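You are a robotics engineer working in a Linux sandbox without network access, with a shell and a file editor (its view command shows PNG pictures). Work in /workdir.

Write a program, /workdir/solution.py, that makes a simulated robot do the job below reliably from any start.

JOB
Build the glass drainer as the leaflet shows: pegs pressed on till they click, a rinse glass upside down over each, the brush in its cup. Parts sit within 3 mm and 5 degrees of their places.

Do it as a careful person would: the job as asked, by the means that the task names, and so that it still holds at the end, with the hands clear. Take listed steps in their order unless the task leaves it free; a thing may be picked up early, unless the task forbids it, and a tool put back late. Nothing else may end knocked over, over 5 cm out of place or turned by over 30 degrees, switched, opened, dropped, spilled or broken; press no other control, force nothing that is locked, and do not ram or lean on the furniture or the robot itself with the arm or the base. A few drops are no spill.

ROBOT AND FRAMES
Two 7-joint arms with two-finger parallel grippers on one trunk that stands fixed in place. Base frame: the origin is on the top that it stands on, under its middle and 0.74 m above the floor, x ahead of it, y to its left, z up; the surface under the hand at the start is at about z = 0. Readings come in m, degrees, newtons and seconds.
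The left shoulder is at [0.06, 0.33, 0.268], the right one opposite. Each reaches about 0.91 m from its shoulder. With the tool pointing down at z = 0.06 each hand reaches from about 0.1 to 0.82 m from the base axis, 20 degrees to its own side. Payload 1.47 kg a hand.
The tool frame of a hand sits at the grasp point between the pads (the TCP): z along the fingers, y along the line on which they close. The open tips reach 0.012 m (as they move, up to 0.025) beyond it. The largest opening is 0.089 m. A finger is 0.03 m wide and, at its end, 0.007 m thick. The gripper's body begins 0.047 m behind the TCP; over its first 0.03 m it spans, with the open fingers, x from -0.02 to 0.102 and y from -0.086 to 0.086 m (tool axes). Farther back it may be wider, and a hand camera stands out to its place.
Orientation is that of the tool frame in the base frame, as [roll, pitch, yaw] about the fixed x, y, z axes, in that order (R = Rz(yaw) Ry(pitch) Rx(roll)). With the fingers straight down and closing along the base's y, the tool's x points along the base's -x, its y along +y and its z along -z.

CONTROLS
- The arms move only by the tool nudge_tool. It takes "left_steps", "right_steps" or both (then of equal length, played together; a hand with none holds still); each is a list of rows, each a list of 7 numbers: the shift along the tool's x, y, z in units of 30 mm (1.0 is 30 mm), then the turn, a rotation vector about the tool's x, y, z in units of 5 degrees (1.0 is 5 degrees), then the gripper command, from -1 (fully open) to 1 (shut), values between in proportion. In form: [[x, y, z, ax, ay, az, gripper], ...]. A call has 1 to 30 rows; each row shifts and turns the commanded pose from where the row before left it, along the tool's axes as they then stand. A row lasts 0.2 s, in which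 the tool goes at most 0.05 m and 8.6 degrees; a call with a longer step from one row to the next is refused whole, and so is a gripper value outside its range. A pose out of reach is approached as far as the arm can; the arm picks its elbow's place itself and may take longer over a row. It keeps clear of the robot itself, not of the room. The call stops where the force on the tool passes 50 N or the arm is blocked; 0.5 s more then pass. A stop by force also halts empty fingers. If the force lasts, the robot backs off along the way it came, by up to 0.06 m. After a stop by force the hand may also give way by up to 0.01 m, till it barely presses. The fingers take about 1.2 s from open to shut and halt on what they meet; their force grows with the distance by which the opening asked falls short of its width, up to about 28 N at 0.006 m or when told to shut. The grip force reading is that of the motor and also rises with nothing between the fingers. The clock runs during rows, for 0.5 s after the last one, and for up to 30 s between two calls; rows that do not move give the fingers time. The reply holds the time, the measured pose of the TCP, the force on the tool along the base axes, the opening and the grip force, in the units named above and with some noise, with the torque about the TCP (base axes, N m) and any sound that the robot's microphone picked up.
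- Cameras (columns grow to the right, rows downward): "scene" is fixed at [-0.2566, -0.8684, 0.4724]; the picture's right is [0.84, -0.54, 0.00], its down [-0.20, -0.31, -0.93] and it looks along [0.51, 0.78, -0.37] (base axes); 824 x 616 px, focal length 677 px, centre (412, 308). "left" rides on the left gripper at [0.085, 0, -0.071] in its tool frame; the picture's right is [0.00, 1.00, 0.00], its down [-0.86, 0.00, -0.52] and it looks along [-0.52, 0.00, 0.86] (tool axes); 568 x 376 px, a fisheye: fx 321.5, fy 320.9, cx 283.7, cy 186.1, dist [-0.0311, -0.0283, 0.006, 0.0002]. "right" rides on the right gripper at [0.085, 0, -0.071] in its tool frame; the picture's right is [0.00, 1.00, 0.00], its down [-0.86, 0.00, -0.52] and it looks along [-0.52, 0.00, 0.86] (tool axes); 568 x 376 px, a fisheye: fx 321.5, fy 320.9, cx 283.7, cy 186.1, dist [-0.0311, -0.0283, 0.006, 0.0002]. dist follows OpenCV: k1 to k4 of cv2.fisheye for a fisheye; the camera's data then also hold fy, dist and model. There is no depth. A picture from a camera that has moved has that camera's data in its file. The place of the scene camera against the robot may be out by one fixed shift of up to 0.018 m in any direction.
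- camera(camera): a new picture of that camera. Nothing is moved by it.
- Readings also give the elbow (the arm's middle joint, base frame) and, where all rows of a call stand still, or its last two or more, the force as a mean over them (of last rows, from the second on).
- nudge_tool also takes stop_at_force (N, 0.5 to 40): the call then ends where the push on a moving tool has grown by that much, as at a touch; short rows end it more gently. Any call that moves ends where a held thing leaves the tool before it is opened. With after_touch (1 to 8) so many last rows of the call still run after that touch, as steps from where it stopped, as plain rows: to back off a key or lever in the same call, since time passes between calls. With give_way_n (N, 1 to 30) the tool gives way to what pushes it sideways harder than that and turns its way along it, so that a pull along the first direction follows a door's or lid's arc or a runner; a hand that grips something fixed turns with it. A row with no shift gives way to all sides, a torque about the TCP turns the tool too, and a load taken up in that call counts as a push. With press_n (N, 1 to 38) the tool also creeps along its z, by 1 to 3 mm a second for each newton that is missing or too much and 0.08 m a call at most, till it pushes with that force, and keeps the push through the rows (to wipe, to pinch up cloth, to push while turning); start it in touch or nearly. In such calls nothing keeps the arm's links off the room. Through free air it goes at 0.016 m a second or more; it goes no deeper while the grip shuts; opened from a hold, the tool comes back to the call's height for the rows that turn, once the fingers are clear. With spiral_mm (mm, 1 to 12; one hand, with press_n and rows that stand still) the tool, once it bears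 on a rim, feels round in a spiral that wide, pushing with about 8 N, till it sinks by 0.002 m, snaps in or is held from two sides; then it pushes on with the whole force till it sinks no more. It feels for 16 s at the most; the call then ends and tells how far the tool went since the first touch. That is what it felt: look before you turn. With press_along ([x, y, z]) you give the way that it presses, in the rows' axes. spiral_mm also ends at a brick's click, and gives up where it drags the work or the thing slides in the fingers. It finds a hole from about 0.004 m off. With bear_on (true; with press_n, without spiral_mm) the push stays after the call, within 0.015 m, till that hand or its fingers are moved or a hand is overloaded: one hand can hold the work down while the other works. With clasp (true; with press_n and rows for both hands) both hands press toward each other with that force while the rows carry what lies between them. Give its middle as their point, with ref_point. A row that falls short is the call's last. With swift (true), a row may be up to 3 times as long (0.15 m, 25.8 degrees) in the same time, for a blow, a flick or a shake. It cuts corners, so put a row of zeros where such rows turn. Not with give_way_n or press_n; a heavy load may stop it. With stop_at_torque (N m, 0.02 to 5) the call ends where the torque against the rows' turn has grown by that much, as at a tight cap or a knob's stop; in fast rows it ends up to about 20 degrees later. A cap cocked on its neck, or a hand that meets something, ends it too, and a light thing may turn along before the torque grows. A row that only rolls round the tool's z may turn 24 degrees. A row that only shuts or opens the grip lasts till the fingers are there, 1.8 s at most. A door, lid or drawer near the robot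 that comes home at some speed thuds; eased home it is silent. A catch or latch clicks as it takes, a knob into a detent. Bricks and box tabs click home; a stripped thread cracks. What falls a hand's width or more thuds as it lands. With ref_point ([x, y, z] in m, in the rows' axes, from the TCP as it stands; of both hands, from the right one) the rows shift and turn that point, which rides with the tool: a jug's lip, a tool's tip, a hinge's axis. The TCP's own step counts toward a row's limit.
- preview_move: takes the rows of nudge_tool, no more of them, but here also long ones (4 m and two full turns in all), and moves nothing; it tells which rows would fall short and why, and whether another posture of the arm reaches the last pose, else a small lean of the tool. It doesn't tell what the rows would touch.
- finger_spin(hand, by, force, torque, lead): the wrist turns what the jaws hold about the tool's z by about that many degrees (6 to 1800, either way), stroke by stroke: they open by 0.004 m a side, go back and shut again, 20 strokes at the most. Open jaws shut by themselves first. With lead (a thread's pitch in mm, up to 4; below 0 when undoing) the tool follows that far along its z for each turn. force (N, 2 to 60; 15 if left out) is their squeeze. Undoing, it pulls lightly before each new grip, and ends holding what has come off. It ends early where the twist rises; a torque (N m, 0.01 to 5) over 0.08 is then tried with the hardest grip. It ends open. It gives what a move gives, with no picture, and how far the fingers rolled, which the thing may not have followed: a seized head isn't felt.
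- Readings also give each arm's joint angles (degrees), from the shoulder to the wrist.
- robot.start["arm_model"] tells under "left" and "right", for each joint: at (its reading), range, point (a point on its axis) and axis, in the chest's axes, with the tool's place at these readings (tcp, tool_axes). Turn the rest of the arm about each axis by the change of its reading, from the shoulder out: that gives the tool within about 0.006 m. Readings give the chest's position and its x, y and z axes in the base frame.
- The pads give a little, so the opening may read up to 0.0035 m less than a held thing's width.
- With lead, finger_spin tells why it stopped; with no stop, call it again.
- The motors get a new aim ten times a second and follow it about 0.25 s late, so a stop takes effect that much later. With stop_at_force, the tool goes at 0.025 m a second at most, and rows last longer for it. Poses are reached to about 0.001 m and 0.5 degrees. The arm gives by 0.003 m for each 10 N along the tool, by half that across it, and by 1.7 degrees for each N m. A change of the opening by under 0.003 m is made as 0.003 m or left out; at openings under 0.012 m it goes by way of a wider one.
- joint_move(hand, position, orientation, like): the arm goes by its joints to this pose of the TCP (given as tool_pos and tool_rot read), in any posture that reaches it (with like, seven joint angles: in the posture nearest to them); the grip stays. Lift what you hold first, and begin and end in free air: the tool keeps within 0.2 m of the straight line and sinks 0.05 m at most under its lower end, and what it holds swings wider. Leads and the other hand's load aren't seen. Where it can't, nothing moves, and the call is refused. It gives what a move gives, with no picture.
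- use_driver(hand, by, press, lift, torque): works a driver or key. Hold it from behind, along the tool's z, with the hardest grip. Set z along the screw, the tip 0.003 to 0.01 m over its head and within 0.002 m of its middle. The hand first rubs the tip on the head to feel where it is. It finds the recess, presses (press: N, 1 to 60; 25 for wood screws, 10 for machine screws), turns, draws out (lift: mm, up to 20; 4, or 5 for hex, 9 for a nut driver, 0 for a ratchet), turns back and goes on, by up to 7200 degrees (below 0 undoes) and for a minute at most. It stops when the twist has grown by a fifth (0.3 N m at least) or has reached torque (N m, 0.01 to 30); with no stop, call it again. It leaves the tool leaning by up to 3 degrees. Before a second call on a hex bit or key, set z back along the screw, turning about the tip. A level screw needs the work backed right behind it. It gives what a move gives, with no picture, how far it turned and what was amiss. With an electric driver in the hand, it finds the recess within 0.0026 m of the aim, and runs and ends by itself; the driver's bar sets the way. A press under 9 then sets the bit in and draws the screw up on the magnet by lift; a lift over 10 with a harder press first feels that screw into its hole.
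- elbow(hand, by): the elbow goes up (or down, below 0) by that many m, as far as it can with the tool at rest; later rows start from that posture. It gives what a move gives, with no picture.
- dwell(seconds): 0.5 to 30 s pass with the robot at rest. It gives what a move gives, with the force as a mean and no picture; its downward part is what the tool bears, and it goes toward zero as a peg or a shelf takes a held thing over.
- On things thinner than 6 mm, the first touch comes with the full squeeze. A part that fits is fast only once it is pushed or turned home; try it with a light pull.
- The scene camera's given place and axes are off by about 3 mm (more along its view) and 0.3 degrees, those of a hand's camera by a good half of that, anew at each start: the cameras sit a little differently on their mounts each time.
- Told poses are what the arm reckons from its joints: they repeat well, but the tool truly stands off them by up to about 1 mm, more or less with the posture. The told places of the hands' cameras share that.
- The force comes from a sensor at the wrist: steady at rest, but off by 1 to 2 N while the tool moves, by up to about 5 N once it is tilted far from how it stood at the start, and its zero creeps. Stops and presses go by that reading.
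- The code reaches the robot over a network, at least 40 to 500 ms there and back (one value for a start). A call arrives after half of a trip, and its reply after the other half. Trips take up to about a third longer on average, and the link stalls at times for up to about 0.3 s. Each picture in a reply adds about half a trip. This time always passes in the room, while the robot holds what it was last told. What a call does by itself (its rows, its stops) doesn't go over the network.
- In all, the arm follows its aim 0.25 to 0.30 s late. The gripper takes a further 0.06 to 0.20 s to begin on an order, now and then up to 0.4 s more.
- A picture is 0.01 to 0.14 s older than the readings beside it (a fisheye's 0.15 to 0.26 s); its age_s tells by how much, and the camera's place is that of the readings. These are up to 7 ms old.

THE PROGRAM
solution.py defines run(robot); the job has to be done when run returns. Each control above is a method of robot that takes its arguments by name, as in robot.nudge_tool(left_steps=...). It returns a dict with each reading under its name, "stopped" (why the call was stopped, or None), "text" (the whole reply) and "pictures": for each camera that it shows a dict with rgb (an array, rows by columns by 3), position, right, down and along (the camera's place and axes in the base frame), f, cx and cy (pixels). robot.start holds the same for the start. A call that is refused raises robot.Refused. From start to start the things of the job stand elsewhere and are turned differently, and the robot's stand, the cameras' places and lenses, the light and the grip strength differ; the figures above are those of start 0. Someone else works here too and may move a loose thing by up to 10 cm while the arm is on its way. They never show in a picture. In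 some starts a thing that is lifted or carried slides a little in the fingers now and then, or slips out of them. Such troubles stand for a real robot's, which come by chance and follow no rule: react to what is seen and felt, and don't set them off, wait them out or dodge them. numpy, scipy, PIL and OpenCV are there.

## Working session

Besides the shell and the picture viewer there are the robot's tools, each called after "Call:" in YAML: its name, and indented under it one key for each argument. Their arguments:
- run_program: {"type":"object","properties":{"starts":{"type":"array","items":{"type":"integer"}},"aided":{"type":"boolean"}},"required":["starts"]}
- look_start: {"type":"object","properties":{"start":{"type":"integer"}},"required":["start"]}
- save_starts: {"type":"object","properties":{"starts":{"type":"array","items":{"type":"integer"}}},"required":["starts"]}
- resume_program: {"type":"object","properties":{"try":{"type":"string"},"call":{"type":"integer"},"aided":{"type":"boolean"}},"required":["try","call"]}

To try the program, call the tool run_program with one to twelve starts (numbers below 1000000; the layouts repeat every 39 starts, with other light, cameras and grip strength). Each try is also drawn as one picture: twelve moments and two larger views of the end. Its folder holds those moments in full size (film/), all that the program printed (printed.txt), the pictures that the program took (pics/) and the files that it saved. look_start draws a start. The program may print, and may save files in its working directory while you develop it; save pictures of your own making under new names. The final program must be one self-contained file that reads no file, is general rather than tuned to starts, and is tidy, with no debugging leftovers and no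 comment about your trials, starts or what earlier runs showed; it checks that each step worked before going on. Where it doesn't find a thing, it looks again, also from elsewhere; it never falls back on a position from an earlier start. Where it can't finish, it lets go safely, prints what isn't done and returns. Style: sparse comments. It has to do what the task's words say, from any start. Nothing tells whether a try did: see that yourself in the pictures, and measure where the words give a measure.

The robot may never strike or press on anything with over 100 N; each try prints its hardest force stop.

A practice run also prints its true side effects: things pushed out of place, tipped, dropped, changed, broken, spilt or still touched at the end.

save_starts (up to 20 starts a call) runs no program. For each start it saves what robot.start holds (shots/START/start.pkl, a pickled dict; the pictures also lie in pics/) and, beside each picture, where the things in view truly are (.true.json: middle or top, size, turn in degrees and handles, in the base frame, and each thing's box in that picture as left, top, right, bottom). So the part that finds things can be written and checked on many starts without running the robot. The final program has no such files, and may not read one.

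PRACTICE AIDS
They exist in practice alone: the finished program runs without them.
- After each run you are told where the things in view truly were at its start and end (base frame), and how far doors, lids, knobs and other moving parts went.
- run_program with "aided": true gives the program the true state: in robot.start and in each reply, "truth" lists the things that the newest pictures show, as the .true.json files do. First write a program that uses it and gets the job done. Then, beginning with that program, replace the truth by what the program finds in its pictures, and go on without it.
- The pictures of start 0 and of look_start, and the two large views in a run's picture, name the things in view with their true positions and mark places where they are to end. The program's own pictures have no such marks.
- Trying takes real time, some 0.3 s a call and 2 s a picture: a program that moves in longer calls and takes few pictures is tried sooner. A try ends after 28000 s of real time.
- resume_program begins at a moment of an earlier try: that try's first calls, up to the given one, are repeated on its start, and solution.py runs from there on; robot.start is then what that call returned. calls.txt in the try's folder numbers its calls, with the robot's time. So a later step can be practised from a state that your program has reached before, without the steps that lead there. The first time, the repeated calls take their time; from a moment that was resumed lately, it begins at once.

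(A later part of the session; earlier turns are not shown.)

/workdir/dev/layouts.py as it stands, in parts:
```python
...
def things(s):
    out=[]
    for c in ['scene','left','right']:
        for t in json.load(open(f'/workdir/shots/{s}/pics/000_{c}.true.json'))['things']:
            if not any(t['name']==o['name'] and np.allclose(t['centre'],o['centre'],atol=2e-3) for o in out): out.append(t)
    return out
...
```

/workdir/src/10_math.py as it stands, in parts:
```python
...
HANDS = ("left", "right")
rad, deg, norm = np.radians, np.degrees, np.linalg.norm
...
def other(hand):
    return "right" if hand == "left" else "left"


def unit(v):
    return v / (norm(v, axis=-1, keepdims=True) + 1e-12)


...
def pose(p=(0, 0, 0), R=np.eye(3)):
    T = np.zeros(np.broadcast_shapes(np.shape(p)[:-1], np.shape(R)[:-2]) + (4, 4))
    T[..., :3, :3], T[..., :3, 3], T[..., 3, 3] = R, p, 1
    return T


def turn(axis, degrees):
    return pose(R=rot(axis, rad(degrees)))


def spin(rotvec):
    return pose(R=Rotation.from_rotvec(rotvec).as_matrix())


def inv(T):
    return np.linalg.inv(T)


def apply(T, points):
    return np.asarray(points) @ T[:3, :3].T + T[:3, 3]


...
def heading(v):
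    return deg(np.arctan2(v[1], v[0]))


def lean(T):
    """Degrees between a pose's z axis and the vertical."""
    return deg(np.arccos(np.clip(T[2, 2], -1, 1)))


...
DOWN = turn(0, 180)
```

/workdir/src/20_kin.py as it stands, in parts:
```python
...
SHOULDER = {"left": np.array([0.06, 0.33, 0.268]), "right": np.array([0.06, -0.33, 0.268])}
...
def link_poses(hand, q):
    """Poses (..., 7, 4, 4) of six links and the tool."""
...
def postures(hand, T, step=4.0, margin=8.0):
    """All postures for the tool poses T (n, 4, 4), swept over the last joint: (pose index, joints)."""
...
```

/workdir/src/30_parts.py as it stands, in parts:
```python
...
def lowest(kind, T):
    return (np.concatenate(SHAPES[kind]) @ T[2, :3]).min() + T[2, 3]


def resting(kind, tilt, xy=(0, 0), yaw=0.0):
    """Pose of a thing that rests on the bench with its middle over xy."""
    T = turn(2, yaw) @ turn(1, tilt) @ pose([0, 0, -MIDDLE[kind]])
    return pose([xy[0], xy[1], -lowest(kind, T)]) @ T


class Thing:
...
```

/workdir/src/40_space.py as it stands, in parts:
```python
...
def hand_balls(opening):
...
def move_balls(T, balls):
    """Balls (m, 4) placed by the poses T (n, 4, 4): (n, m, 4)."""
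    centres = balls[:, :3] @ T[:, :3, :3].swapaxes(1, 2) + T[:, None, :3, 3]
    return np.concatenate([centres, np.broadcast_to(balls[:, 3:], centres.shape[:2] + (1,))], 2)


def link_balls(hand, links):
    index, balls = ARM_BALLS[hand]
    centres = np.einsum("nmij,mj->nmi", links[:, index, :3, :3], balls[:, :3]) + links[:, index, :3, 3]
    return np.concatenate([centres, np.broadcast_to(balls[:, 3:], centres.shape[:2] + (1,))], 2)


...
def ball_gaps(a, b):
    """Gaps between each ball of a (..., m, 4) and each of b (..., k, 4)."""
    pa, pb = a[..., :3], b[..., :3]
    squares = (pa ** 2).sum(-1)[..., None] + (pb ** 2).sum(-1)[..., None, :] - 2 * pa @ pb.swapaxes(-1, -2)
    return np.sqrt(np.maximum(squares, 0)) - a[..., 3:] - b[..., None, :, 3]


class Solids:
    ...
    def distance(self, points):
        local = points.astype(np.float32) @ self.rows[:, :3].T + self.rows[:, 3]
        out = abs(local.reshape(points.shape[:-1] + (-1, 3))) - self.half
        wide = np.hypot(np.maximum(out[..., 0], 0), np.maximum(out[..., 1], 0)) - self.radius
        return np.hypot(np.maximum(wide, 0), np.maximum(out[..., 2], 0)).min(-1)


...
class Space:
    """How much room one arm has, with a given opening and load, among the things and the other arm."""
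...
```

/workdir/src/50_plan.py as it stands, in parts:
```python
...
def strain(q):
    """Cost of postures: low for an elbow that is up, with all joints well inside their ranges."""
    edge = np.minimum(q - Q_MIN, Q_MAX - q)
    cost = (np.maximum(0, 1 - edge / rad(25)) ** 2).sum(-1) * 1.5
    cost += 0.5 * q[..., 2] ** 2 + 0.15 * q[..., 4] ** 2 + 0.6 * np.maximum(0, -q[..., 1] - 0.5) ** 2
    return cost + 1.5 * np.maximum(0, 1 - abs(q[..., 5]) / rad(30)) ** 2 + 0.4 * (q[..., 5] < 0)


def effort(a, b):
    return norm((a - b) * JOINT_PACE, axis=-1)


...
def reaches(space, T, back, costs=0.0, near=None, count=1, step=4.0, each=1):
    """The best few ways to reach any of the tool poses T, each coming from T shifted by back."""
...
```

View /workdir/view/a.jpg

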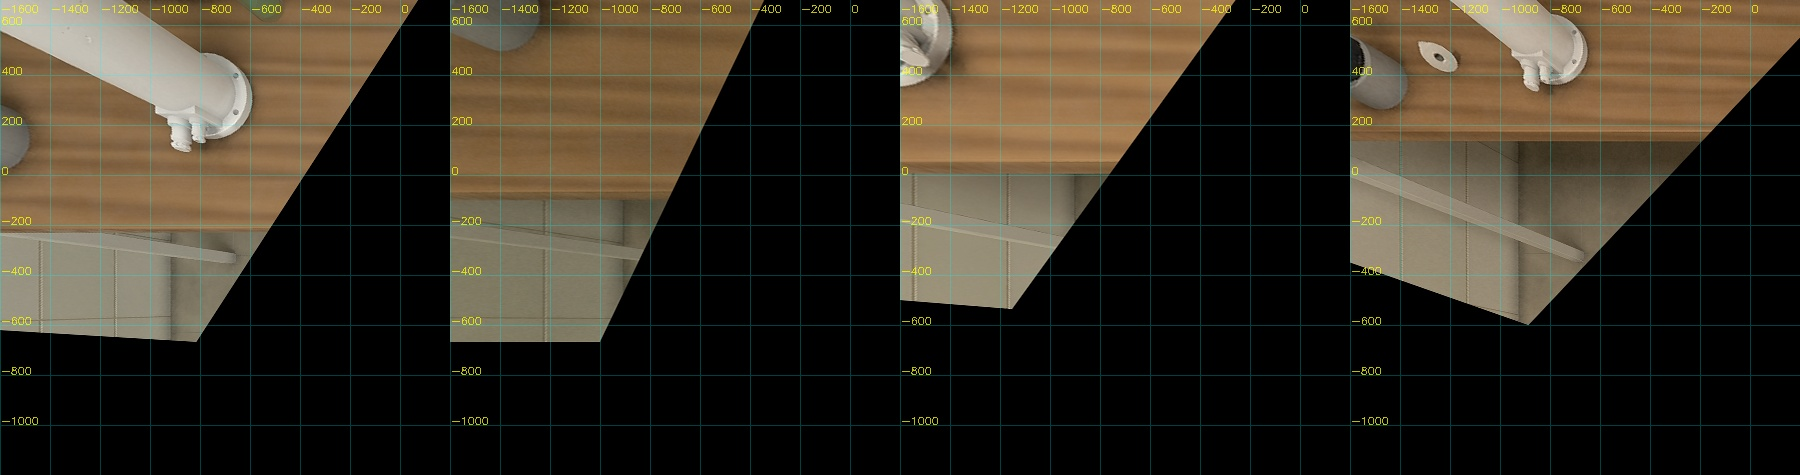

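```bash
cd /workdir; cat > src/55_ways.py <<'E'

# ---------------------------------------------------------------- ways to get a part to its seat

HOVER = 0.075
UPRIGHT = {"pan": 0, "peg": 0, "glass": 180, "brush": 0}


def symmetries(kind, rest):
    if kind == "pan":
        return turn(2, np.array([0, 180]))
    return turn(2, np.arange(0, 360, 15) if rest in (0, 180) else np.zeros(1))


def load_balls(kind, G):
    """Balls of a part in the tool's frame, where G is the tool's pose in the part's."""
    return move_balls(inv(G)[None], BALLS[kind])[0]


def release_opening(width):
    return min(width + 0.014, FULL_OPENING)


class Way:
    """Who takes a part and how, and what follows: a seat, a hand-over and a seat, or a stop on the bench."""

    def __init__(self, thing, hand, grip, pick, cost, seat=None, second=None, stop=None):
        self.thing, self.hand, self.grip, self.pick, self.cost = thing, hand, grip, pick, cost
        self.seat, self.second, self.stop = seat, second, stop


class Planner:
    def __init__(self, world):
        self.world = world
        self.rng = np.random.default_rng(0)
        self.refused = []

    def allowed(self, hand, found):
        def bad(reach):
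            return any(h == hand and effort(q, reach.q_hover) < 0.25 for h, q in self.refused)
        return [reach for reach in found if not bad(reach)]

    def best(self, space, T, back, costs=0.0, near=None, count=1):
        spare = 2 * len(self.refused)
        return self.allowed(space.hand, reaches(space, T, back, costs, near, count + spare, each=1 + spare))[:count]

    def picks(self, thing, hand, grip, skip=(), near=None, count=1):
        T = thing.T @ symmetries(thing.kind, thing.rest) @ grip.T
        back = HOVER * unit(Z - T[:, :3, 2] * (thing.kind != "pan"))
        space = Space(self.world, hand, grip.opening, skip=(thing, *skip))
        return self.best(space, T, back, near=near, count=count)

    def placings(self, thing, hand, G, width, seat, skip=(), near=None, count=1):
        T = self.world.base.T @ SEATS[thing.kind][seat] @ symmetries(thing.kind, 0) @ G
        under = [t for t in self.world.things if thing.kind == "glass" and t.kind == "peg" and t.seat == seat]
        if thing.kind == "pan":
            under = [self.world.base]
        space = Space(self.world, hand, release_opening(width), skip=(thing, *under, *skip))
        return self.best(space, T, (0.085 if thing.kind == "glass" else 0.06) * Z, near=near, count=count)

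    def meetings(self, thing, giver, G, width, grip, skip=(), count=1):
        """Pairs of reaches at which the other hand can take a part from the giver with this grip."""
        taker, n = other(giver), 500
        place = self.rng.uniform((0.2, -0.2, 0.14), (0.48, 0.2, 0.3), (n, 3))
        yaw = heading(SHOULDER[giver] - SHOULDER[taker]) + self.rng.uniform(-60, 60, n)
        roll = self.rng.uniform(0, 360, n)
        taking = pose(place) @ turn(2, yaw) @ turn(1, self.rng.uniform(45, 135, n)) @ turn(2, roll)
        opening = release_opening(width)
        rolls = [turn(2, heading(G[:3, 1]) - heading(grip.T[:3, 1]) + a) @ grip.T for a in (90, -90)]
        rolls = [S for S in rolls if min(
            ball_gaps(move_balls(G[None], hand_balls(a)), move_balls(S[None], hand_balls(b))).min()
            for a, b in ((width, grip.opening), (width, grip.width), (opening, grip.width))) > 0.004]
        if not rolls:
            return []
        giving = taking @ inv(np.array(rolls)[np.arange(n) % len(rolls)]) @ G
        cost = 4 * place[:, 2] + 1.0 * (1 - abs(giving[:, 2, 1])) * (1 - giving[:, 2, 2] ** 2)
        for hand, T in ((giver, giving), (taker, taking)):
            index, q = postures(hand, T, 8.0, 15)
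            least = np.full(n, np.inf)
            np.minimum.at(least, index, strain(q))
            cost += least
        skip, found = (thing, *skip), []
        for i in np.argsort(cost)[:60]:
            if not np.isfinite(cost[i]) or len(found) >= count:
                break
            space = Space(self.world, giver, opening, skip=skip)
            for give in self.best(space, giving[i:i + 1], -0.06 * giving[i, :3, 2]):
                arm = link_balls(giver, link_poses(giver, np.array([give.q, give.q_hover]))).reshape(-1, 4)
                space = Space(self.world, taker, grip.opening, skip=skip, neighbour=arm)
                loaded = Space(self.world, giver, width, load_balls(thing.kind, G), skip)
                for take in self.best(space, taking[i:i + 1], -0.07 * taking[i, :3, 2]):
                    if min(space.room(take.q[None])[0], loaded.room(give.q[None])[0]) > TRAVEL_ROOM:
                        found.append((give, take))
        return found

    def stops(self, thing, hand, G, width, rest, skip=(), near=None, count=4):
        """Ways to set a held part down on a free spot in this rest: (reach, pose of the part)."""
        kind, skip = thing.kind, (thing, *skip)
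        spots, room = self.world.spots(skip)
        span = np.array([norm(spots - SHOULDER[h][:2], axis=1) for h in (hand, other(hand))])
        weight = {"glass": 1.0, "pan": 0.5}.get(kind, 0.15)
        cost = 40 * np.maximum(0, 0.12 - room) + 10 * np.maximum(0, abs(span[0] - 0.45) - 0.13)
        cost += 10 * weight * np.maximum(0, abs(span[1] - 0.45) - 0.13)
        cost[room < (0.13 if kind == "pan" else 0.07)] = np.inf
        space = Space(self.world, hand, release_opening(width), skip=skip)
        found = []
        for _ in range(10):
            k = int(np.argmin(cost))
            if not np.isfinite(cost[k]) or len(found) >= count:
                break
            final = resting(kind, rest, spots[k])
            if rest in (0, 180):
                final = final @ turn(2, -heading(G[:3, 1]) + 90)
            poses, costs = [], []
            slant = (0, 10, 18) if kind == "peg" and rest == 0 and lean(G @ DOWN) > 40 else (0,)
            for s, yaw in itertools.product(slant, range(0, 360, 15)):
                pivot = pose([*spots[k], 0])
                T = pivot @ turn(2, yaw) @ inv(pivot) @ final
                T = T @ spin(rad(s) * unit(np.cross(-G[:3, 2], Z))) if s else T
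                poses.append(pose(-lowest(kind, T) * Z) @ T)
                costs.append(s / 12)
            for reach in self.best(space, np.array(poses) @ G, 0.06 * Z, np.array(costs), near):
                reach.cost += cost[k]
                P = poses[reach.index]
                found.append((reach, resting(kind, rest, spots[k], heading(P[:3, 1]) - 90)))
            cost[norm(spots - spots[k], axis=1) < 0.09] = np.inf
        return sorted(found, key=lambda f: f[0].cost)

    def takings(self, thing, skip):
        found = []
        for hand in HANDS:
            mine = []
            for grip in sorted(GRIPS[thing.kind, thing.rest], key=lambda g: g.cost):
                if len(mine) >= 4 and thing.rest in (0, 180):
                    break
                mine += [Way(thing, hand, grip, r, r.cost + grip.cost) for r in self.picks(thing, hand, grip, skip)]
            found += mine
        return sorted(found, key=lambda way: way.cost)

    def finish(self, thing, takings, seat, skip):
        """The best way to the seat that needs no stop."""
        kind, found = thing.kind, []
        if thing.rest == UPRIGHT[kind]:
            for way in takings:
                if not found or way.cost + way.grip.cost < min(w.cost for w in found):
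                    for put in self.placings(thing, way.hand, way.grip.T, way.grip.width, seat, skip):
                        cost = way.cost + put.cost + way.grip.cost
                        found.append(Way(thing, way.hand, way.grip, way.pick, cost, seat))
        elif kind in ("glass", "brush"):
            for hand in HANDS:
                mine = [way for way in takings if way.hand == hand]
                puts = [(put.cost + 2 * grip.cost, grip) for grip in GRIPS[kind, UPRIGHT[kind]] if mine
                        for put in self.placings(thing, other(hand), grip.T, grip.width, seat, skip)]
                pairs = [(way.cost + cost, way, grip) for way in mine for cost, grip in puts]
                for cost, way, grip in sorted(pairs, key=lambda p: p[0])[:3]:
                    if self.meetings(thing, hand, way.grip.T, way.grip.width, grip, skip):
                        found.append(Way(thing, hand, way.grip, way.pick, cost, seat, grip))
                        break
        return min(found, key=lambda way: way.cost, default=None)

    def way(self, thing, seat, stops, skip=()):
        """The best way to the seat with this many stops on the bench, or None."""
        takings = self.takings(thing, skip)
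        if not stops:
            return self.finish(thing, takings, seat, skip)
        stand = thing.kind == "peg" and thing.rest != 0 and stops == 1
        found = []
        for way in takings[:8 if stand else 3]:
            if found and way.cost > min(w.cost for w in found) - 1:
                break
            rest = 0 if stand else thing.rest
            for put, T in self.stops(thing, way.hand, way.grip.T, way.grip.width, rest, skip, count=2 if stand else 4):
                after = self.way(Thing(thing.kind, T), seat, stops - 1, (thing, *skip))
                if after:
                    cost = way.cost + put.cost + after.cost
                    found.append(Way(thing, way.hand, way.grip, way.pick, cost, stop=(put, rest)))
                    break
        return min(found, key=lambda way: way.cost, default=None)

E
cat > dev/offline.py <<'E'
import sys,time,pickle,glob; sys.path.insert(0,'/workdir/dev')
from layouts import things
src=''.join(open(f).read() for f in sorted(glob.glob('/workdir/src/[1-5]*.py')))
exec(src)
KIND={'drip pan':'pan','rinse glass':'glass','glass brush':'brush','drying peg':'peg','drainer base':'base','glass drainer leaflet':'leaflet'}
def from_truth(t):
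    k=KIND[t['name']]; tilt=min(RESTS[k],key=lambda r:abs(r-t['tilt']))
    return Thing(k,resting(k,tilt,t['centre'][:2],t['yaw'])) if k!='leaflet' else Thing(k,pose([*t['centre'][:2],0])@turn(2,t['yaw']))
class TrueWorld:
    def __init__(s,th):
        s.things=[from_truth(t) for t in th if t['name'] in KIND]; s.base=[t for t in s.things if t.kind=='base'][0]; s.Bi=inv(s.base.T)
    def beyond(s,P):
        L=apply(s.Bi,P); d=np.minimum(.45-L[...,1],.85-abs(L[...,0]))
        return np.minimum(d,np.hypot(np.maximum(np.hypot(L[...,0]-.58,L[...,1]-.36)-.06,0),np.maximum(L[...,2]-.25,0)))
    def inside(s,P):
        L=apply(s.Bi,P); return np.minimum(.7-abs(L[...,0]),L[...,1]+.4)-.03
    def spots(s,skip):
        g=np.mgrid[-.6:.6:.02,-.32:.35:.02].reshape(2,-1).T; P=apply(s.base.T,np.c_[g,0*g[:,0]+.01])
        return P[:,:2],np.minimum(Solids(FIXTURES+[t for t in s.things if t not in skip]).distance(P),s.beyond(P))
def layout(s):
    th=things(s)
    if s==17: th+=[dict(name='drainer base',centre=[.396,.241,0],yaw=-135,tilt=0),dict(name='glass drainer leaflet',centre=[.65,.07,0],yaw=-135,tilt=0)]
    return th
if __name__=='__main__':
  for s in map(int,sys.argv[1:]):
    w=TrueWorld(layout(s)); pl=Planner(w); out=[]; t0=time.time()
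    for kind in SEATS:
        for seat in range(len(SEATS[kind])):
            for it in range(4):
                cand=[t for t in w.things if t.kind==kind and t.seat is None]; best=None
                for stops in range(3):
                    ws=[x for x in (pl.way(t,seat,stops) for t in cand) if x]
                    if ws: best=min(ws,key=lambda x:x.cost); break
                if not best: out.append(kind+':FAIL'); break
                out.append('%s:%s%d%s(%.1f)'%(kind[:2],best.hand[0],lean(best.pick.T@DOWN),'H%d'%lean(best.second.T) if best.second else '>%d'%lean(best.stop[0].T@DOWN) if best.stop else '',best.cost))
                if best.stop:
                    P=best.stop[0].T@inv(best.grip.T); best.thing.T=resting(kind,best.stop[1],apply(P,MIDDLE[kind]*Z),heading(P[:3,1])-90)
                else: best.thing.T=w.base.T@SEATS[kind][seat]; best.thing.seat=seat; break
    print(s,'%.0fs'%(time.time()-t0),' '.join(out),flush=True)
E
export OMP_NUM_THREADS=1 OPENBLAS_NUM_THREADS=1; (timeout 550 python3 dev/offline.py $(seq 0 2 38) > /tmp/o1 2>&1 &) ; timeout 550 python3 dev/offline.py $(seq 1 2 38) > /tmp/o2 2>&1; sleep 5; cat /tmp/o1 /tmp/o2 | sort -n
```

```text
                    ~~~~~~^^^^^^^^^^^^^^
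                    ~~~~~~^^^^^^^^^^^^^^
                   ^^^^^^^^^^^^^^^^^^^^^^^^^^^^^^^^^^^^
                   ^^^^^^^^^^^^^^^^^^^^^^^^^^^^^^^^^^^^
    ws=[x for x in (pl.way(t,seat,stops) for t in cand) if x]
    ws=[x for x in (pl.way(t,seat,stops) for t in cand) if x]
    ws=[x for x in (pl.way(t,seat,stops) for t in cand) if x]
    ws=[x for x in (pl.way(t,seat,stops) for t in cand) if x]
  File "/workdir/dev/offline.py", line 32, in <genexpr>
  File "/workdir/dev/offline.py", line 32, in <genexpr>
  File "/workdir/dev/offline.py", line 32, in <module>
  File "/workdir/dev/offline.py", line 32, in <module>
  File "<string>", line 382, in link_balls
  File "<string>", line 382, in link_balls
  File "<string>", line 440, in arm_room
  File "<string>", line 440, in arm_room
  File "<string>", line 503, in reaches
  File "<string>", line 503, in reaches
  File "<string>", line 640, in best
  File "<string>", line 640, in best
  File "<string>", line 646, in picks
  File "<string>", line 646, in picks
  File "<string>", line 731, in takings
  File "<string>", line 731, in takings
  File "<string>", line 758, in way
  File "<string>", line 758, in way
Traceback (most recent call last):
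Traceback (most recent call last):
ValueError: operands could not be broadcast together with shapes (120,37,3) (37,120,3) 
ValueError: operands could not be broadcast together with shapes (39,37,3) (37,39,3) 
```

```bash
cd /workdir; ls; ls dev src; wc -l src/* dev/*; cat src/10_math.py src/20_kin.py
```

```text
dev
pics
runs
shots
solution.py
src
start0
view
dev:
caps.py
fk0.py
geo.py
k.py
layouts.py
mini.py
mont.py
offline.py
sheet.py

src:
10_math.py
20_kin.py
30_parts.py
40_space.py
50_plan.py
55_ways.py
   91 src/10_math.py
   88 src/20_kin.py
  149 src/30_parts.py
  130 src/40_space.py
  138 src/50_plan.py
  178 src/55_ways.py
   36 dev/caps.py
   22 dev/fk0.py
   44 dev/geo.py
  179 dev/k.py
   39 dev/layouts.py
   39 dev/mini.py
   16 dev/mont.py
   39 dev/offline.py
    9 dev/sheet.py
 1197 total
import itertools

import cv2
import numpy as np
from scipy.optimize import least_squares
from scipy.spatial.transform import Rotation

X, Y, Z = np.eye(3)
HANDS = ("left", "right")
rad, deg, norm = np.radians, np.degrees, np.linalg.norm


# ---------------------------------------------------------------- poses

def other(hand):
    return "right" if hand == "left" else "left"


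def unit(v):
    return v / (norm(v, axis=-1, keepdims=True) + 1e-12)


def wrap(a):
    return (a + np.pi) % (2 * np.pi) - np.pi


def rot(axis, angle):
    """Rotation matrices about base axis 0, 1 or 2, for any array of angles."""
    c, s = np.cos(angle), np.sin(angle)
    i, j = (axis + 1) % 3, (axis + 2) % 3
    R = np.zeros(np.shape(angle) + (3, 3))
    R[..., axis, axis] = 1
    R[..., i, i] = R[..., j, j] = c
    R[..., i, j], R[..., j, i] = -s, s
    return R


def pose(p=(0, 0, 0), R=np.eye(3)):
    T = np.zeros(np.broadcast_shapes(np.shape(p)[:-1], np.shape(R)[:-2]) + (4, 4))
    T[..., :3, :3], T[..., :3, 3], T[..., 3, 3] = R, p, 1
    return T


def turn(axis, degrees):
    return pose(R=rot(axis, rad(degrees)))


def spin(rotvec):
    return pose(R=Rotation.from_rotvec(rotvec).as_matrix())


def inv(T):
    return np.linalg.inv(T)


def apply(T, points):
    return np.asarray(points) @ T[:3, :3].T + T[:3, 3]


def rotvec(T):
    return Rotation.from_matrix(T[..., :3, :3]).as_rotvec()


def gap(A, B):
    """Distance and angle (degrees) between two poses."""
    return norm(A[:3, 3] - B[:3, 3]), deg(norm(rotvec(inv(A) @ B)))


def between(A, B, t):
    return pose(A[:3, 3] + t * (B[:3, 3] - A[:3, 3]), (A @ spin(t * rotvec(inv(A) @ B)))[:3, :3])


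def heading(v):
    return deg(np.arctan2(v[1], v[0]))


def lean(T):
    """Degrees between a pose's z axis and the vertical."""
    return deg(np.arccos(np.clip(T[2, 2], -1, 1)))


def swing(a, b):
    """The least turn that takes direction a to direction b."""
    axis = np.cross(a, b)
    if norm(axis) < 1e-9:
        axis = np.cross(a, X if abs(a[0]) < 0.9 else Y)
    return spin(unit(axis) * np.arccos(np.clip(unit(a) @ unit(b), -1, 1)))


DOWN = turn(0, 180)


# ---------------------------------------------------------------- arm kinematics

SHOULDER = {"left": np.array([0.06, 0.33, 0.268]), "right": np.array([0.06, -0.33, 0.268])}
LINK_SHIFT = np.array([(0, 0, 0), (0, 0, 0), (0, -0.293, 0), (0.0525, 0, 0),
                       (0.0775, -0.3425, 0), (0, 0, 0), (0.076, 0.097, 0)])
LINK_TWIST = rot(0, rad([0, -90, 90, 90, 90, 90, -90]))
TOOL_LENGTH = 0.1498
JOINT_SIGN = {"left": np.array([-1, 1, -1, -1, -1, 1, -1]), "right": np.array([1, 1, 1, -1, 1, 1, 1])}
JOINT_ZERO = np.array([0, 0, 0, 180, 0, 0, 0])
Q_MIN = rad([-175, -116, -175, -1, -175, -95, -175])
Q_MAX = rad([175, 118, 175, 157, 175, 178, 175])


def from_reading(hand, angles):
    return rad(JOINT_SIGN[hand] * np.array(angles) + JOINT_ZERO)


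def to_reading(hand, q):
    return (deg(q) - JOINT_ZERO) * JOINT_SIGN[hand]


def link_poses(hand, q):
    """Poses (..., 7, 4, 4) of six links and the tool."""
    steps = pose(LINK_SHIFT, LINK_TWIST @ rot(2, q))
    steps[..., 0, :3, 3] = SHOULDER[hand]
    for i in range(1, 7):
        steps[..., i, :, :] = steps[..., i - 1, :, :] @ steps[..., i, :, :]
    steps[..., 6, :3, 3] += TOOL_LENGTH * steps[..., 6, :3, 2]
    return steps


def tool_pose(hand, q):
    return link_poses(hand, q)[..., 6, :, :]


def jacobian(links):
    axes, points = links[..., :3, 2], links[..., :3, 3]
    return np.concatenate([np.cross(axes, points[..., 6:, :] - points), axes], -1).swapaxes(-1, -2)


def postures(hand, T, step=4.0, margin=8.0):
    """All postures for the tool poses T (n, 4, 4), swept over the last joint: (pose index, joints)."""
    q7 = rad(np.arange(-174, 175, step))
    R6 = T[:, None, :3, :3] @ (rot(2, -q7) @ LINK_TWIST[6].T)
    span = (T[:, :3, 3] - TOOL_LENGTH * T[:, :3, 2] - SHOULDER[hand])[:, None] - R6 @ LINK_SHIFT[6]
    up, out, drop, fore = 0.293, 0.0525, 0.0775, 0.3425
    a, b = 2 * (out * drop - up * fore), 2 * (out * fore + up * drop)
    cos = ((span ** 2).sum(-1) - up ** 2 - out ** 2 - drop ** 2 - fore ** 2) / np.hypot(a, b)
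    q4 = np.arctan2(b, a) - np.arccos(np.clip(cos, -1, 1))
    side = drop + out * np.cos(q4) + up * np.sin(q4)
    along = fore + out * np.sin(q4) - up * np.cos(q4)
    local = np.einsum("nkij,nki->nkj", R6, span)
    n, k = np.nonzero((abs(cos) < 1) & (abs(local[..., 2]) < side))
    q4, side, along, local, R6, q7 = q4[n, k], side[n, k], along[n, k], local[n, k], R6[n, k], q7[k]
    found = []
    first = np.arcsin(local[:, 2] / side)
    for q5 in (first, wrap(np.pi - first)):
        q6 = wrap(np.arctan2(along, side * np.cos(q5)) - np.arctan2(local[:, 1], local[:, 0]))
        wrist = LINK_TWIST[3] @ rot(2, q4) @ LINK_TWIST[4] @ rot(2, q5) @ LINK_TWIST[5] @ rot(2, q6)
        R3 = R6 @ wrist.swapaxes(1, 2)
        q1, q3 = np.arctan2(R3[:, 1, 2], R3[:, 0, 2]), np.arctan2(R3[:, 2, 1], -R3[:, 2, 0])
        q2 = np.arccos(np.clip(R3[:, 2, 2], -1, 1))
        found.append(np.stack([q1, q2, q3, q4, q5, q6, q7], 1))
        found.append(np.stack([wrap(q1 + np.pi), -q2, wrap(q3 + np.pi), q4, q5, q6, q7], 1))
    q, n = np.concatenate(found), np.tile(n, 4)
    keep = within_limits(q, margin)
    return n[keep], q[keep]


def within_limits(q, margin):
    return ((q > Q_MIN + rad(margin)) & (q < Q_MAX - rad(margin))).all(-1)


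def follow(hand, q, T):
    """Postures (n, 7) near q that reach the poses T, and whether they do."""
    q = np.array(q)
    for _ in range(7):
        links = link_poses(hand, q)
        tool = links[:, 6]
        error = np.concatenate([T[..., :3, 3] - tool[:, :3, 3], rotvec(T @ inv(tool))], 1)
        if abs(error).max() < 2e-5:
            break
        J = jacobian(links)
        step = J.swapaxes(1, 2) @ np.linalg.solve(J @ J.swapaxes(1, 2) + 1e-5 * np.eye(6), error[..., None])
        q += np.clip(step[..., 0], -0.3, 0.3)
    return q, abs(error).max(1) < 3e-4
```

```bash
cd /workdir; cat src/30_parts.py src/40_space.py
```

```text
# ---------------------------------------------------------------- the kit (m; origins at the foot's middle)

BASE_TOP, PAN_FLOOR, PAN_X = 0.018, 0.003, -0.024
PINS, PIN_TOP = (-0.094, -0.024, 0.046), 0.043
CUP_X, CUP_TOP = 0.111, 0.043
LEAFLET = pose([0, -0.02, 0.1325]) @ turn(0, 60)


def box(half, z0, z1, x=0.0):
    return np.array([(x + i * half[0], j * half[1], z) for i in (-1, 1) for j in (-1, 1) for z in (z0, z1)])


def lathe(*profile, x=0.0):
    a = np.linspace(0, 2 * np.pi, 48, endpoint=False)
    return np.concatenate([np.stack([x + r * np.cos(a), r * np.sin(a), z + 0 * a], 1) for z, r in profile])


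# Convex pieces of each thing, as the cameras see them.
SHAPES = {
    "base": [box((0.134, 0.047), 0, BASE_TOP), lathe((BASE_TOP, 0.0175), (CUP_TOP, 0.0175), x=CUP_X)]
            + [lathe((BASE_TOP, 0.005), (PIN_TOP, 0.005), x=x) for x in PINS],
    "pan": [box((0.107, 0.042), 0, 0.017)],
    "peg": [lathe((0, 0.0195), (0.003, 0.0195), (0.021, 0.0085)),
            lathe((0.021, 0.0085), (0.052, 0.0083), (0.055, 0.0068), (0.056, 0.005))],
    "glass": [lathe((0, 0.023), (0.072, 0.028))],
    "brush": [lathe((0.070, 0.014), (0.076, 0.016), (0.112, 0.016), (0.120, 0.010)),
              lathe((0, 0.013), (0.062, 0.013))],
    "leaflet": [apply(LEAFLET, box((0.21, 0.153), -0.002, 0.002)), box((0.21, 0.096), 0, 0.003)],
}

# Solids that the arms keep off: pose, half sizes, and the radius added round the z axis.
SOLIDS = {
    "base": [(pose([0, 0, 0.009]), (0.136, 0.048, 0.009), 0), (pose([CUP_X, 0, 0.03]), (0, 0, 0.016), 0.018),
             (pose([PAN_X, 0, 0.03]), (0.07, 0, 0.018), 0.005)],
    "pan": [(pose([0, 0, 0.0085]), (0.108, 0.042, 0.0085), 0)],
    "peg": [(pose([0, 0, 0.008]), (0, 0, 0.008), 0.0195), (pose([0, 0, 0.036]), (0, 0, 0.02), 0.009)],
    "glass": [(pose([0, 0, 0.015]), (0, 0, 0.015), 0.0255), (pose([0, 0, 0.051]), (0, 0, 0.021), 0.0285)],
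    "brush": [(pose([0, 0, 0.06]), (0, 0, 0.06), 0.016)],
    "leaflet": [(LEAFLET, (0.212, 0.155, 0.005), 0), (pose([0, 0.05, 0.08]), (0.21, 0.05, 0.08), 0),
                (pose([0, 0, 0.002]), (0.21, 0.096, 0.002), 0)],
    "trunk": [(pose([0, 0, 0.045]), (0, 0, 0.045), 0.052), (pose([-0.015, 0, 0.105]), (0.1, 0.035, 0.02), 0),
              (pose([-0.127, 0, 0.6]) @ turn(1, -14.3), (0, 0, 0.52), 0.026)],
    "pedestal": [(pose([0, 0, 0.08]), (0, 0, 0.08), 0.049), (pose([0, 0, 0.005]), (0, 0, 0.005), 0.064),
                 (pose([-0.07, 0, 0.035]), (0.04, 0.028, 0.022), 0)],
}

# Balls (x, y, z, radius) that stand for a thing while it is carried.
BALLS = {
    "pan": np.array([(x, y, 0.0085, 0.013) for x in np.linspace(-0.099, 0.099, 7) for y in (-0.033, 0, 0.033)]),
    "peg": np.array([(0, 0, 0.006, 0.02), (0, 0, 0.03, 0.011), (0, 0, 0.048, 0.011)]),
    "glass": np.array([(0, 0, 0.014, 0.027), (0, 0, 0.036, 0.028), (0, 0, 0.06, 0.031)]),
    "brush": np.array([(0, 0, z, 0.017) for z in np.linspace(0.008, 0.11, 6)]),
}
MIDDLE = {"base": 0.009, "pan": 0.0085, "peg": 0.028, "glass": 0.036, "brush": 0.06, "leaflet": 0.13}

# The ways in which a thing can rest on the bench, as its lean in degrees.
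RESTS = {"base": (0,), "leaflet": (0,), "pan": (0, 180), "peg": (102.5, 0), "glass": (0, 180, 86), "brush": (0, 88)}

# Where the parts go, in the base's frame and in the leaflet's order.
SEATS = {
    "pan": [pose([PAN_X, 0, BASE_TOP])],
    "peg": [pose([x, 0, BASE_TOP + PAN_FLOOR]) for x in PINS],
    "glass": [pose([x, 0, BASE_TOP + PAN_FLOOR + 0.072]) @ DOWN for x in PINS],
    "brush": [pose([CUP_X, 0, BASE_TOP])],
}


def lowest(kind, T):
    return (np.concatenate(SHAPES[kind]) @ T[2, :3]).min() + T[2, 3]


def resting(kind, tilt, xy=(0, 0), yaw=0.0):
    """Pose of a thing that rests on the bench with its middle over xy."""
    T = turn(2, yaw) @ turn(1, tilt) @ pose([0, 0, -MIDDLE[kind]])
    return pose([xy[0], xy[1], -lowest(kind, T)]) @ T


class Thing:
    def __init__(self, kind, T):
        self.kind, self.T, self.seat = kind, T, None

    @property
    def middle(self):
        return apply(self.T, MIDDLE[self.kind] * Z)

    @property
    def rest(self):
        return min(RESTS[self.kind], key=lambda tilt: abs(tilt - lean(self.T)))


# ---------------------------------------------------------------- grips

FULL_OPENING = 0.089


def tip_reach(opening):
    """How far the fingertips stand beyond the TCP."""
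    return np.sqrt(0.055 ** 2 - (opening / 2 - 0.009) ** 2) - 0.030


class Grip:
    """The tool's pose in a part's frame, the width held, the opening to come with and a cost."""

    def __init__(self, tips, width, opening, cost):
        self.T = tips @ pose(-tip_reach(width) * Z)
        self.width, self.opening, self.cost = width, opening, cost


def end_grips(at, facing, width, opening, tilts):
    """Grips along a round part's axis; a tilt above 0 lifts the hand camera."""
    return [Grip(pose(at * Z) @ facing @ turn(1, -t), width, opening, abs(t) / 20) for t in tilts]


def side_grips(kind, tilt, at, height, width, opening, tilts):
    """Grips across a lying part, the fingers' lowest corner at this height over the bench."""
    T = resting(kind, tilt)
    found = []
    for t, yaw in itertools.product(tilts, (0, 180)):
        tips = turn(1, t) @ turn(2, yaw) @ DOWN
        tips[:3, 3] = apply(T, at * Z)[0] - 0.004 * np.sin(rad(t)), 0, height + 0.0145 * abs(np.sin(rad(t)))
        found.append(Grip(inv(T) @ tips, width, opening, abs(t) / 60))
    return found


def pan_grips():
    found = []
    for t, yaw in itertools.product((0, 15, -15, 30, -30), (0, 180)):
        lift = 0.0145 * abs(np.sin(rad(t)))
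        facing = turn(2, yaw) @ DOWN @ turn(1, -t)
        for x in (0, -0.03, 0.03):
            cost = abs(t) / 15 + abs(x) * 40
            found.append(Grip(pose([x, 0, 0.002 + lift]) @ facing, 0.084, FULL_OPENING, cost))
    return found


GRIPS = {
    ("pan", 0): pan_grips(),
    ("pan", 180): [],
    ("peg", 0): end_grips(0.026, DOWN, 0.017, 0.045, (0,)) + end_grips(0.032, DOWN, 0.017, 0.045, (15, -15, 25)),
    ("peg", 102.5): side_grips("peg", 102.5, 0.042, 0.0015, 0.017, 0.04, (35, 25, 15, 0, -15, 45, 55)),
    ("glass", 0): end_grips(0.048, DOWN, 0.056, 0.08, (0,)) + end_grips(0.053, DOWN, 0.056, 0.08, (15, -15, 30, -30)),
    ("glass", 180): end_grips(0.028, np.eye(4), 0.05, 0.074, (0,))
                    + end_grips(0.023, np.eye(4), 0.05, 0.074, (15, -15, 25, -25)),
    ("glass", 86): side_grips("glass", 86, 0.056, 0.014, 0.056, 0.08, (0, 20, -20)),
    ("brush", 0): end_grips(0.088, DOWN, 0.032, 0.06, (0,)) + end_grips(0.092, DOWN, 0.032, 0.06, (15, -15, 30, -30, 45)),
    ("brush", 88): side_grips("brush", 88, 0.04, 0.003, 0.026, 0.05, (0, 20, -20)),
}


# ---------------------------------------------------------------- the robot's shape and free space

# Capsules of the right arm (link, end, end, radius); the left arm is its mirror image.
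CAPSULES = [
    (0, (0, 0, -0.08), (0, -0.012, 0), 0.051), (0, (0, 0.03, 0), (0, 0.03, 0), 0.05),
    (1, (0, 0, 0.075), (0, -0.11, 0.075), 0.051), (1, (0, -0.11, 0.035), (0, -0.11, 0), 0.049),
    (1, (0, -0.15, 0), (0, -0.19, 0), 0.048),
    (2, (0.017, 0.004, -0.067), (0.0525, 0.012, 0), 0.048), (2, (0.0525, -0.03, 0), (0.0525, -0.03, 0), 0.047),
    (3, (0, 0, 0.075), (0.0775, -0.07, 0.075), 0.047), (3, (0.0775, -0.07, 0.037), (0.0775, -0.07, 0), 0.046),
    (3, (0.0775, -0.105, 0), (0.0775, -0.175, 0), 0.044),
    (4, (0, 0, -0.135), (0, 0.06, -0.06), 0.04), (4, (0, 0.06, -0.03), (0, 0.06, 0), 0.039),
    (5, (0, 0, -0.02), (0, 0, 0.02), 0.041), (5, (0.04, 0, 0), (0.08, -0.004, 0), 0.042),
    (5, (0.076, 0.04, 0), (0.076, 0.075, 0), 0.041),
]
PALM = np.array([(0, y, -0.07, 0.03) for y in (-0.03, 0, 0.03)]
                + [(0, y, z, r) for y in (-0.02, 0.02) for z, r in ((-0.1, 0.038), (-0.13, 0.041))]
                + [(0, y, -0.16, 0.015) for y in (-0.042, 0.042)]
                + [(-0.045, 0, z, 0.023) for z in (-0.094, -0.111)]
                + [(0.092, 0, -0.083, 0.023), (0.066, 0, -0.104, 0.013), (0.046, 0, -0.117, 0.013)])


def arm_balls(hand):
    links, balls = [], []
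    for link, a, b, radius in CAPSULES:
        mirror = np.ones(3)
        mirror[1 + link % 2] = -1 if hand == "left" else 1
        for p in np.linspace(a, b, 1 + int(np.ceil(norm(np.subtract(a, b)) / 0.042))):
            links.append(link)
            balls.append([*(p * mirror), radius])
    return np.array(links), np.array(balls)


ARM_BALLS = {hand: arm_balls(hand) for hand in HANDS}


def hand_balls(opening):
    y, tip = opening / 2, tip_reach(opening)
    finger = [(x, y + 0.0035, tip - back, 0.0045) for x in (-0.011, 0, 0.011) for back in (0.0045, 0.016)]
    finger += [(x, y + 0.006, tip - 0.03, 0.007) for x in (-0.009, 0.009)]
    finger += [(0, y + 0.016, tip - 0.052, 0.016), (0, y + 0.03, tip - 0.064, 0.013),
               (0, y / 2 + 0.04, tip / 2 - 0.079, 0.013)]
    return np.concatenate([PALM, finger, np.array(finger) * (1, -1, 1, 1)])


def move_balls(T, balls):
    """Balls (m, 4) placed by the poses T (n, 4, 4): (n, m, 4)."""
    centres = balls[:, :3] @ T[:, :3, :3].swapaxes(1, 2) + T[:, None, :3, 3]
    return np.concatenate([centres, np.broadcast_to(balls[:, 3:], centres.shape[:2] + (1,))], 2)


def link_balls(hand, links):
    index, balls = ARM_BALLS[hand]
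    centres = np.einsum("nmij,mj->nmi", links[:, index, :3, :3], balls[:, :3]) + links[:, index, :3, 3]
    return np.concatenate([centres, np.broadcast_to(balls[:, 3:], centres.shape[:2] + (1,))], 2)


def body_balls(hand, q, tool_balls):
    links = link_poses(hand, q)
    return np.concatenate([link_balls(hand, links), move_balls(links[:, 6], tool_balls)], 1)


def ball_gaps(a, b):
    """Gaps between each ball of a (..., m, 4) and each of b (..., k, 4)."""
    pa, pb = a[..., :3], b[..., :3]
    squares = (pa ** 2).sum(-1)[..., None] + (pb ** 2).sum(-1)[..., None, :] - 2 * pa @ pb.swapaxes(-1, -2)
    return np.sqrt(np.maximum(squares, 0)) - a[..., 3:] - b[..., None, :, 3]


class Solids:
    def __init__(self, things):
        items = [(inv(thing.T @ T), half, radius) for thing in things for T, half, radius in SOLIDS[thing.kind]]
        self.rows = np.concatenate([T[:3] for T, _, _ in items]).astype(np.float32)
        self.half = np.array([half for _, half, _ in items], np.float32)
        self.radius = np.array([radius for _, _, radius in items], np.float32)

    def distance(self, points):
        local = points.astype(np.float32) @ self.rows[:, :3].T + self.rows[:, 3]
        out = abs(local.reshape(points.shape[:-1] + (-1, 3))) - self.half
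        wide = np.hypot(np.maximum(out[..., 0], 0), np.maximum(out[..., 1], 0)) - self.radius
        return np.hypot(np.maximum(wide, 0), np.maximum(out[..., 2], 0)).min(-1)


FIXTURES = [Thing("trunk", np.eye(4))] + [Thing("pedestal", pose(SHOULDER[h] * (1, 1, 0))) for h in HANDS]


class Space:
    """How much room one arm has, with a given opening and load, among the things and the other arm."""

    def __init__(self, world, hand, opening, load=None, skip=(), neighbour=None):
        self.world, self.hand = world, hand
        self.fingers = hand_balls(opening)
        self.load = np.zeros((0, 4)) if load is None else load
        self.solids = Solids(FIXTURES + [t for t in world.things if t not in skip])
        if neighbour is None:
            neighbour = np.array([(*(SHOULDER[other(hand)] + z * Z), 0.06) for z in np.arange(-0.08, 0.25, 0.04)])
        self.neighbour = neighbour

    def gaps(self, balls):
        near = np.minimum(self.solids.distance(balls[..., :3]), self.world.beyond(balls[..., :3])) - balls[..., 3]
        return np.minimum(near, ball_gaps(balls, self.neighbour).min(-1))

    def hand_room(self, T):
        """Room round the hand alone; fingertips may come down to the bench."""
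        balls = move_balls(T, self.fingers)
        over = balls[..., 2] - balls[..., 3] + np.where(balls[..., 3] < 0.005, 0.05, 0.002)
        return np.minimum(self.gaps(balls), over).min(1)

    def arm_room(self, links):
        """Room round the links, and between the hand and its own arm."""
        index = ARM_BALLS[self.hand][0]
        arm = link_balls(self.hand, links)
        outer = arm[:, index >= 1]
        room = np.minimum(self.gaps(outer[:, 2:]).min(1), (outer[..., 2] - outer[..., 3]).min(1))
        tool = move_balls(links[:, 6], np.concatenate([self.fingers[self.fingers[:, 3] > 0.006], self.load]))
        room = np.minimum(room, ball_gaps(arm[:, index <= 3], tool).min((1, 2)))
        room = np.minimum(room, ball_gaps(arm[:, index == 4], tool).min((1, 2)) + 0.012)
        room = np.minimum(room, ball_gaps(arm[:, index <= 1], arm[:, index >= 4]).min((1, 2)))
        room = np.minimum(room, ball_gaps(arm[:, index == 0], arm[:, index == 3]).min((1, 2)))
        return np.minimum(room, ball_gaps(arm[:, index <= 1], self.neighbour).min((1, 2)))

    def room(self, q):
        """Room round everything that moves in free air; a load also has to stay over the bench."""
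        links = link_poses(self.hand, q)
        balls = move_balls(links[:, 6], np.concatenate([self.fingers, self.load]))
        room = np.minimum(self.gaps(balls), balls[..., 2] - balls[..., 3]).min(1)
        if len(self.load):
            room = np.minimum(room, self.world.inside(balls[:, -1, :3]))
        return np.minimum(room, self.arm_room(links))
```

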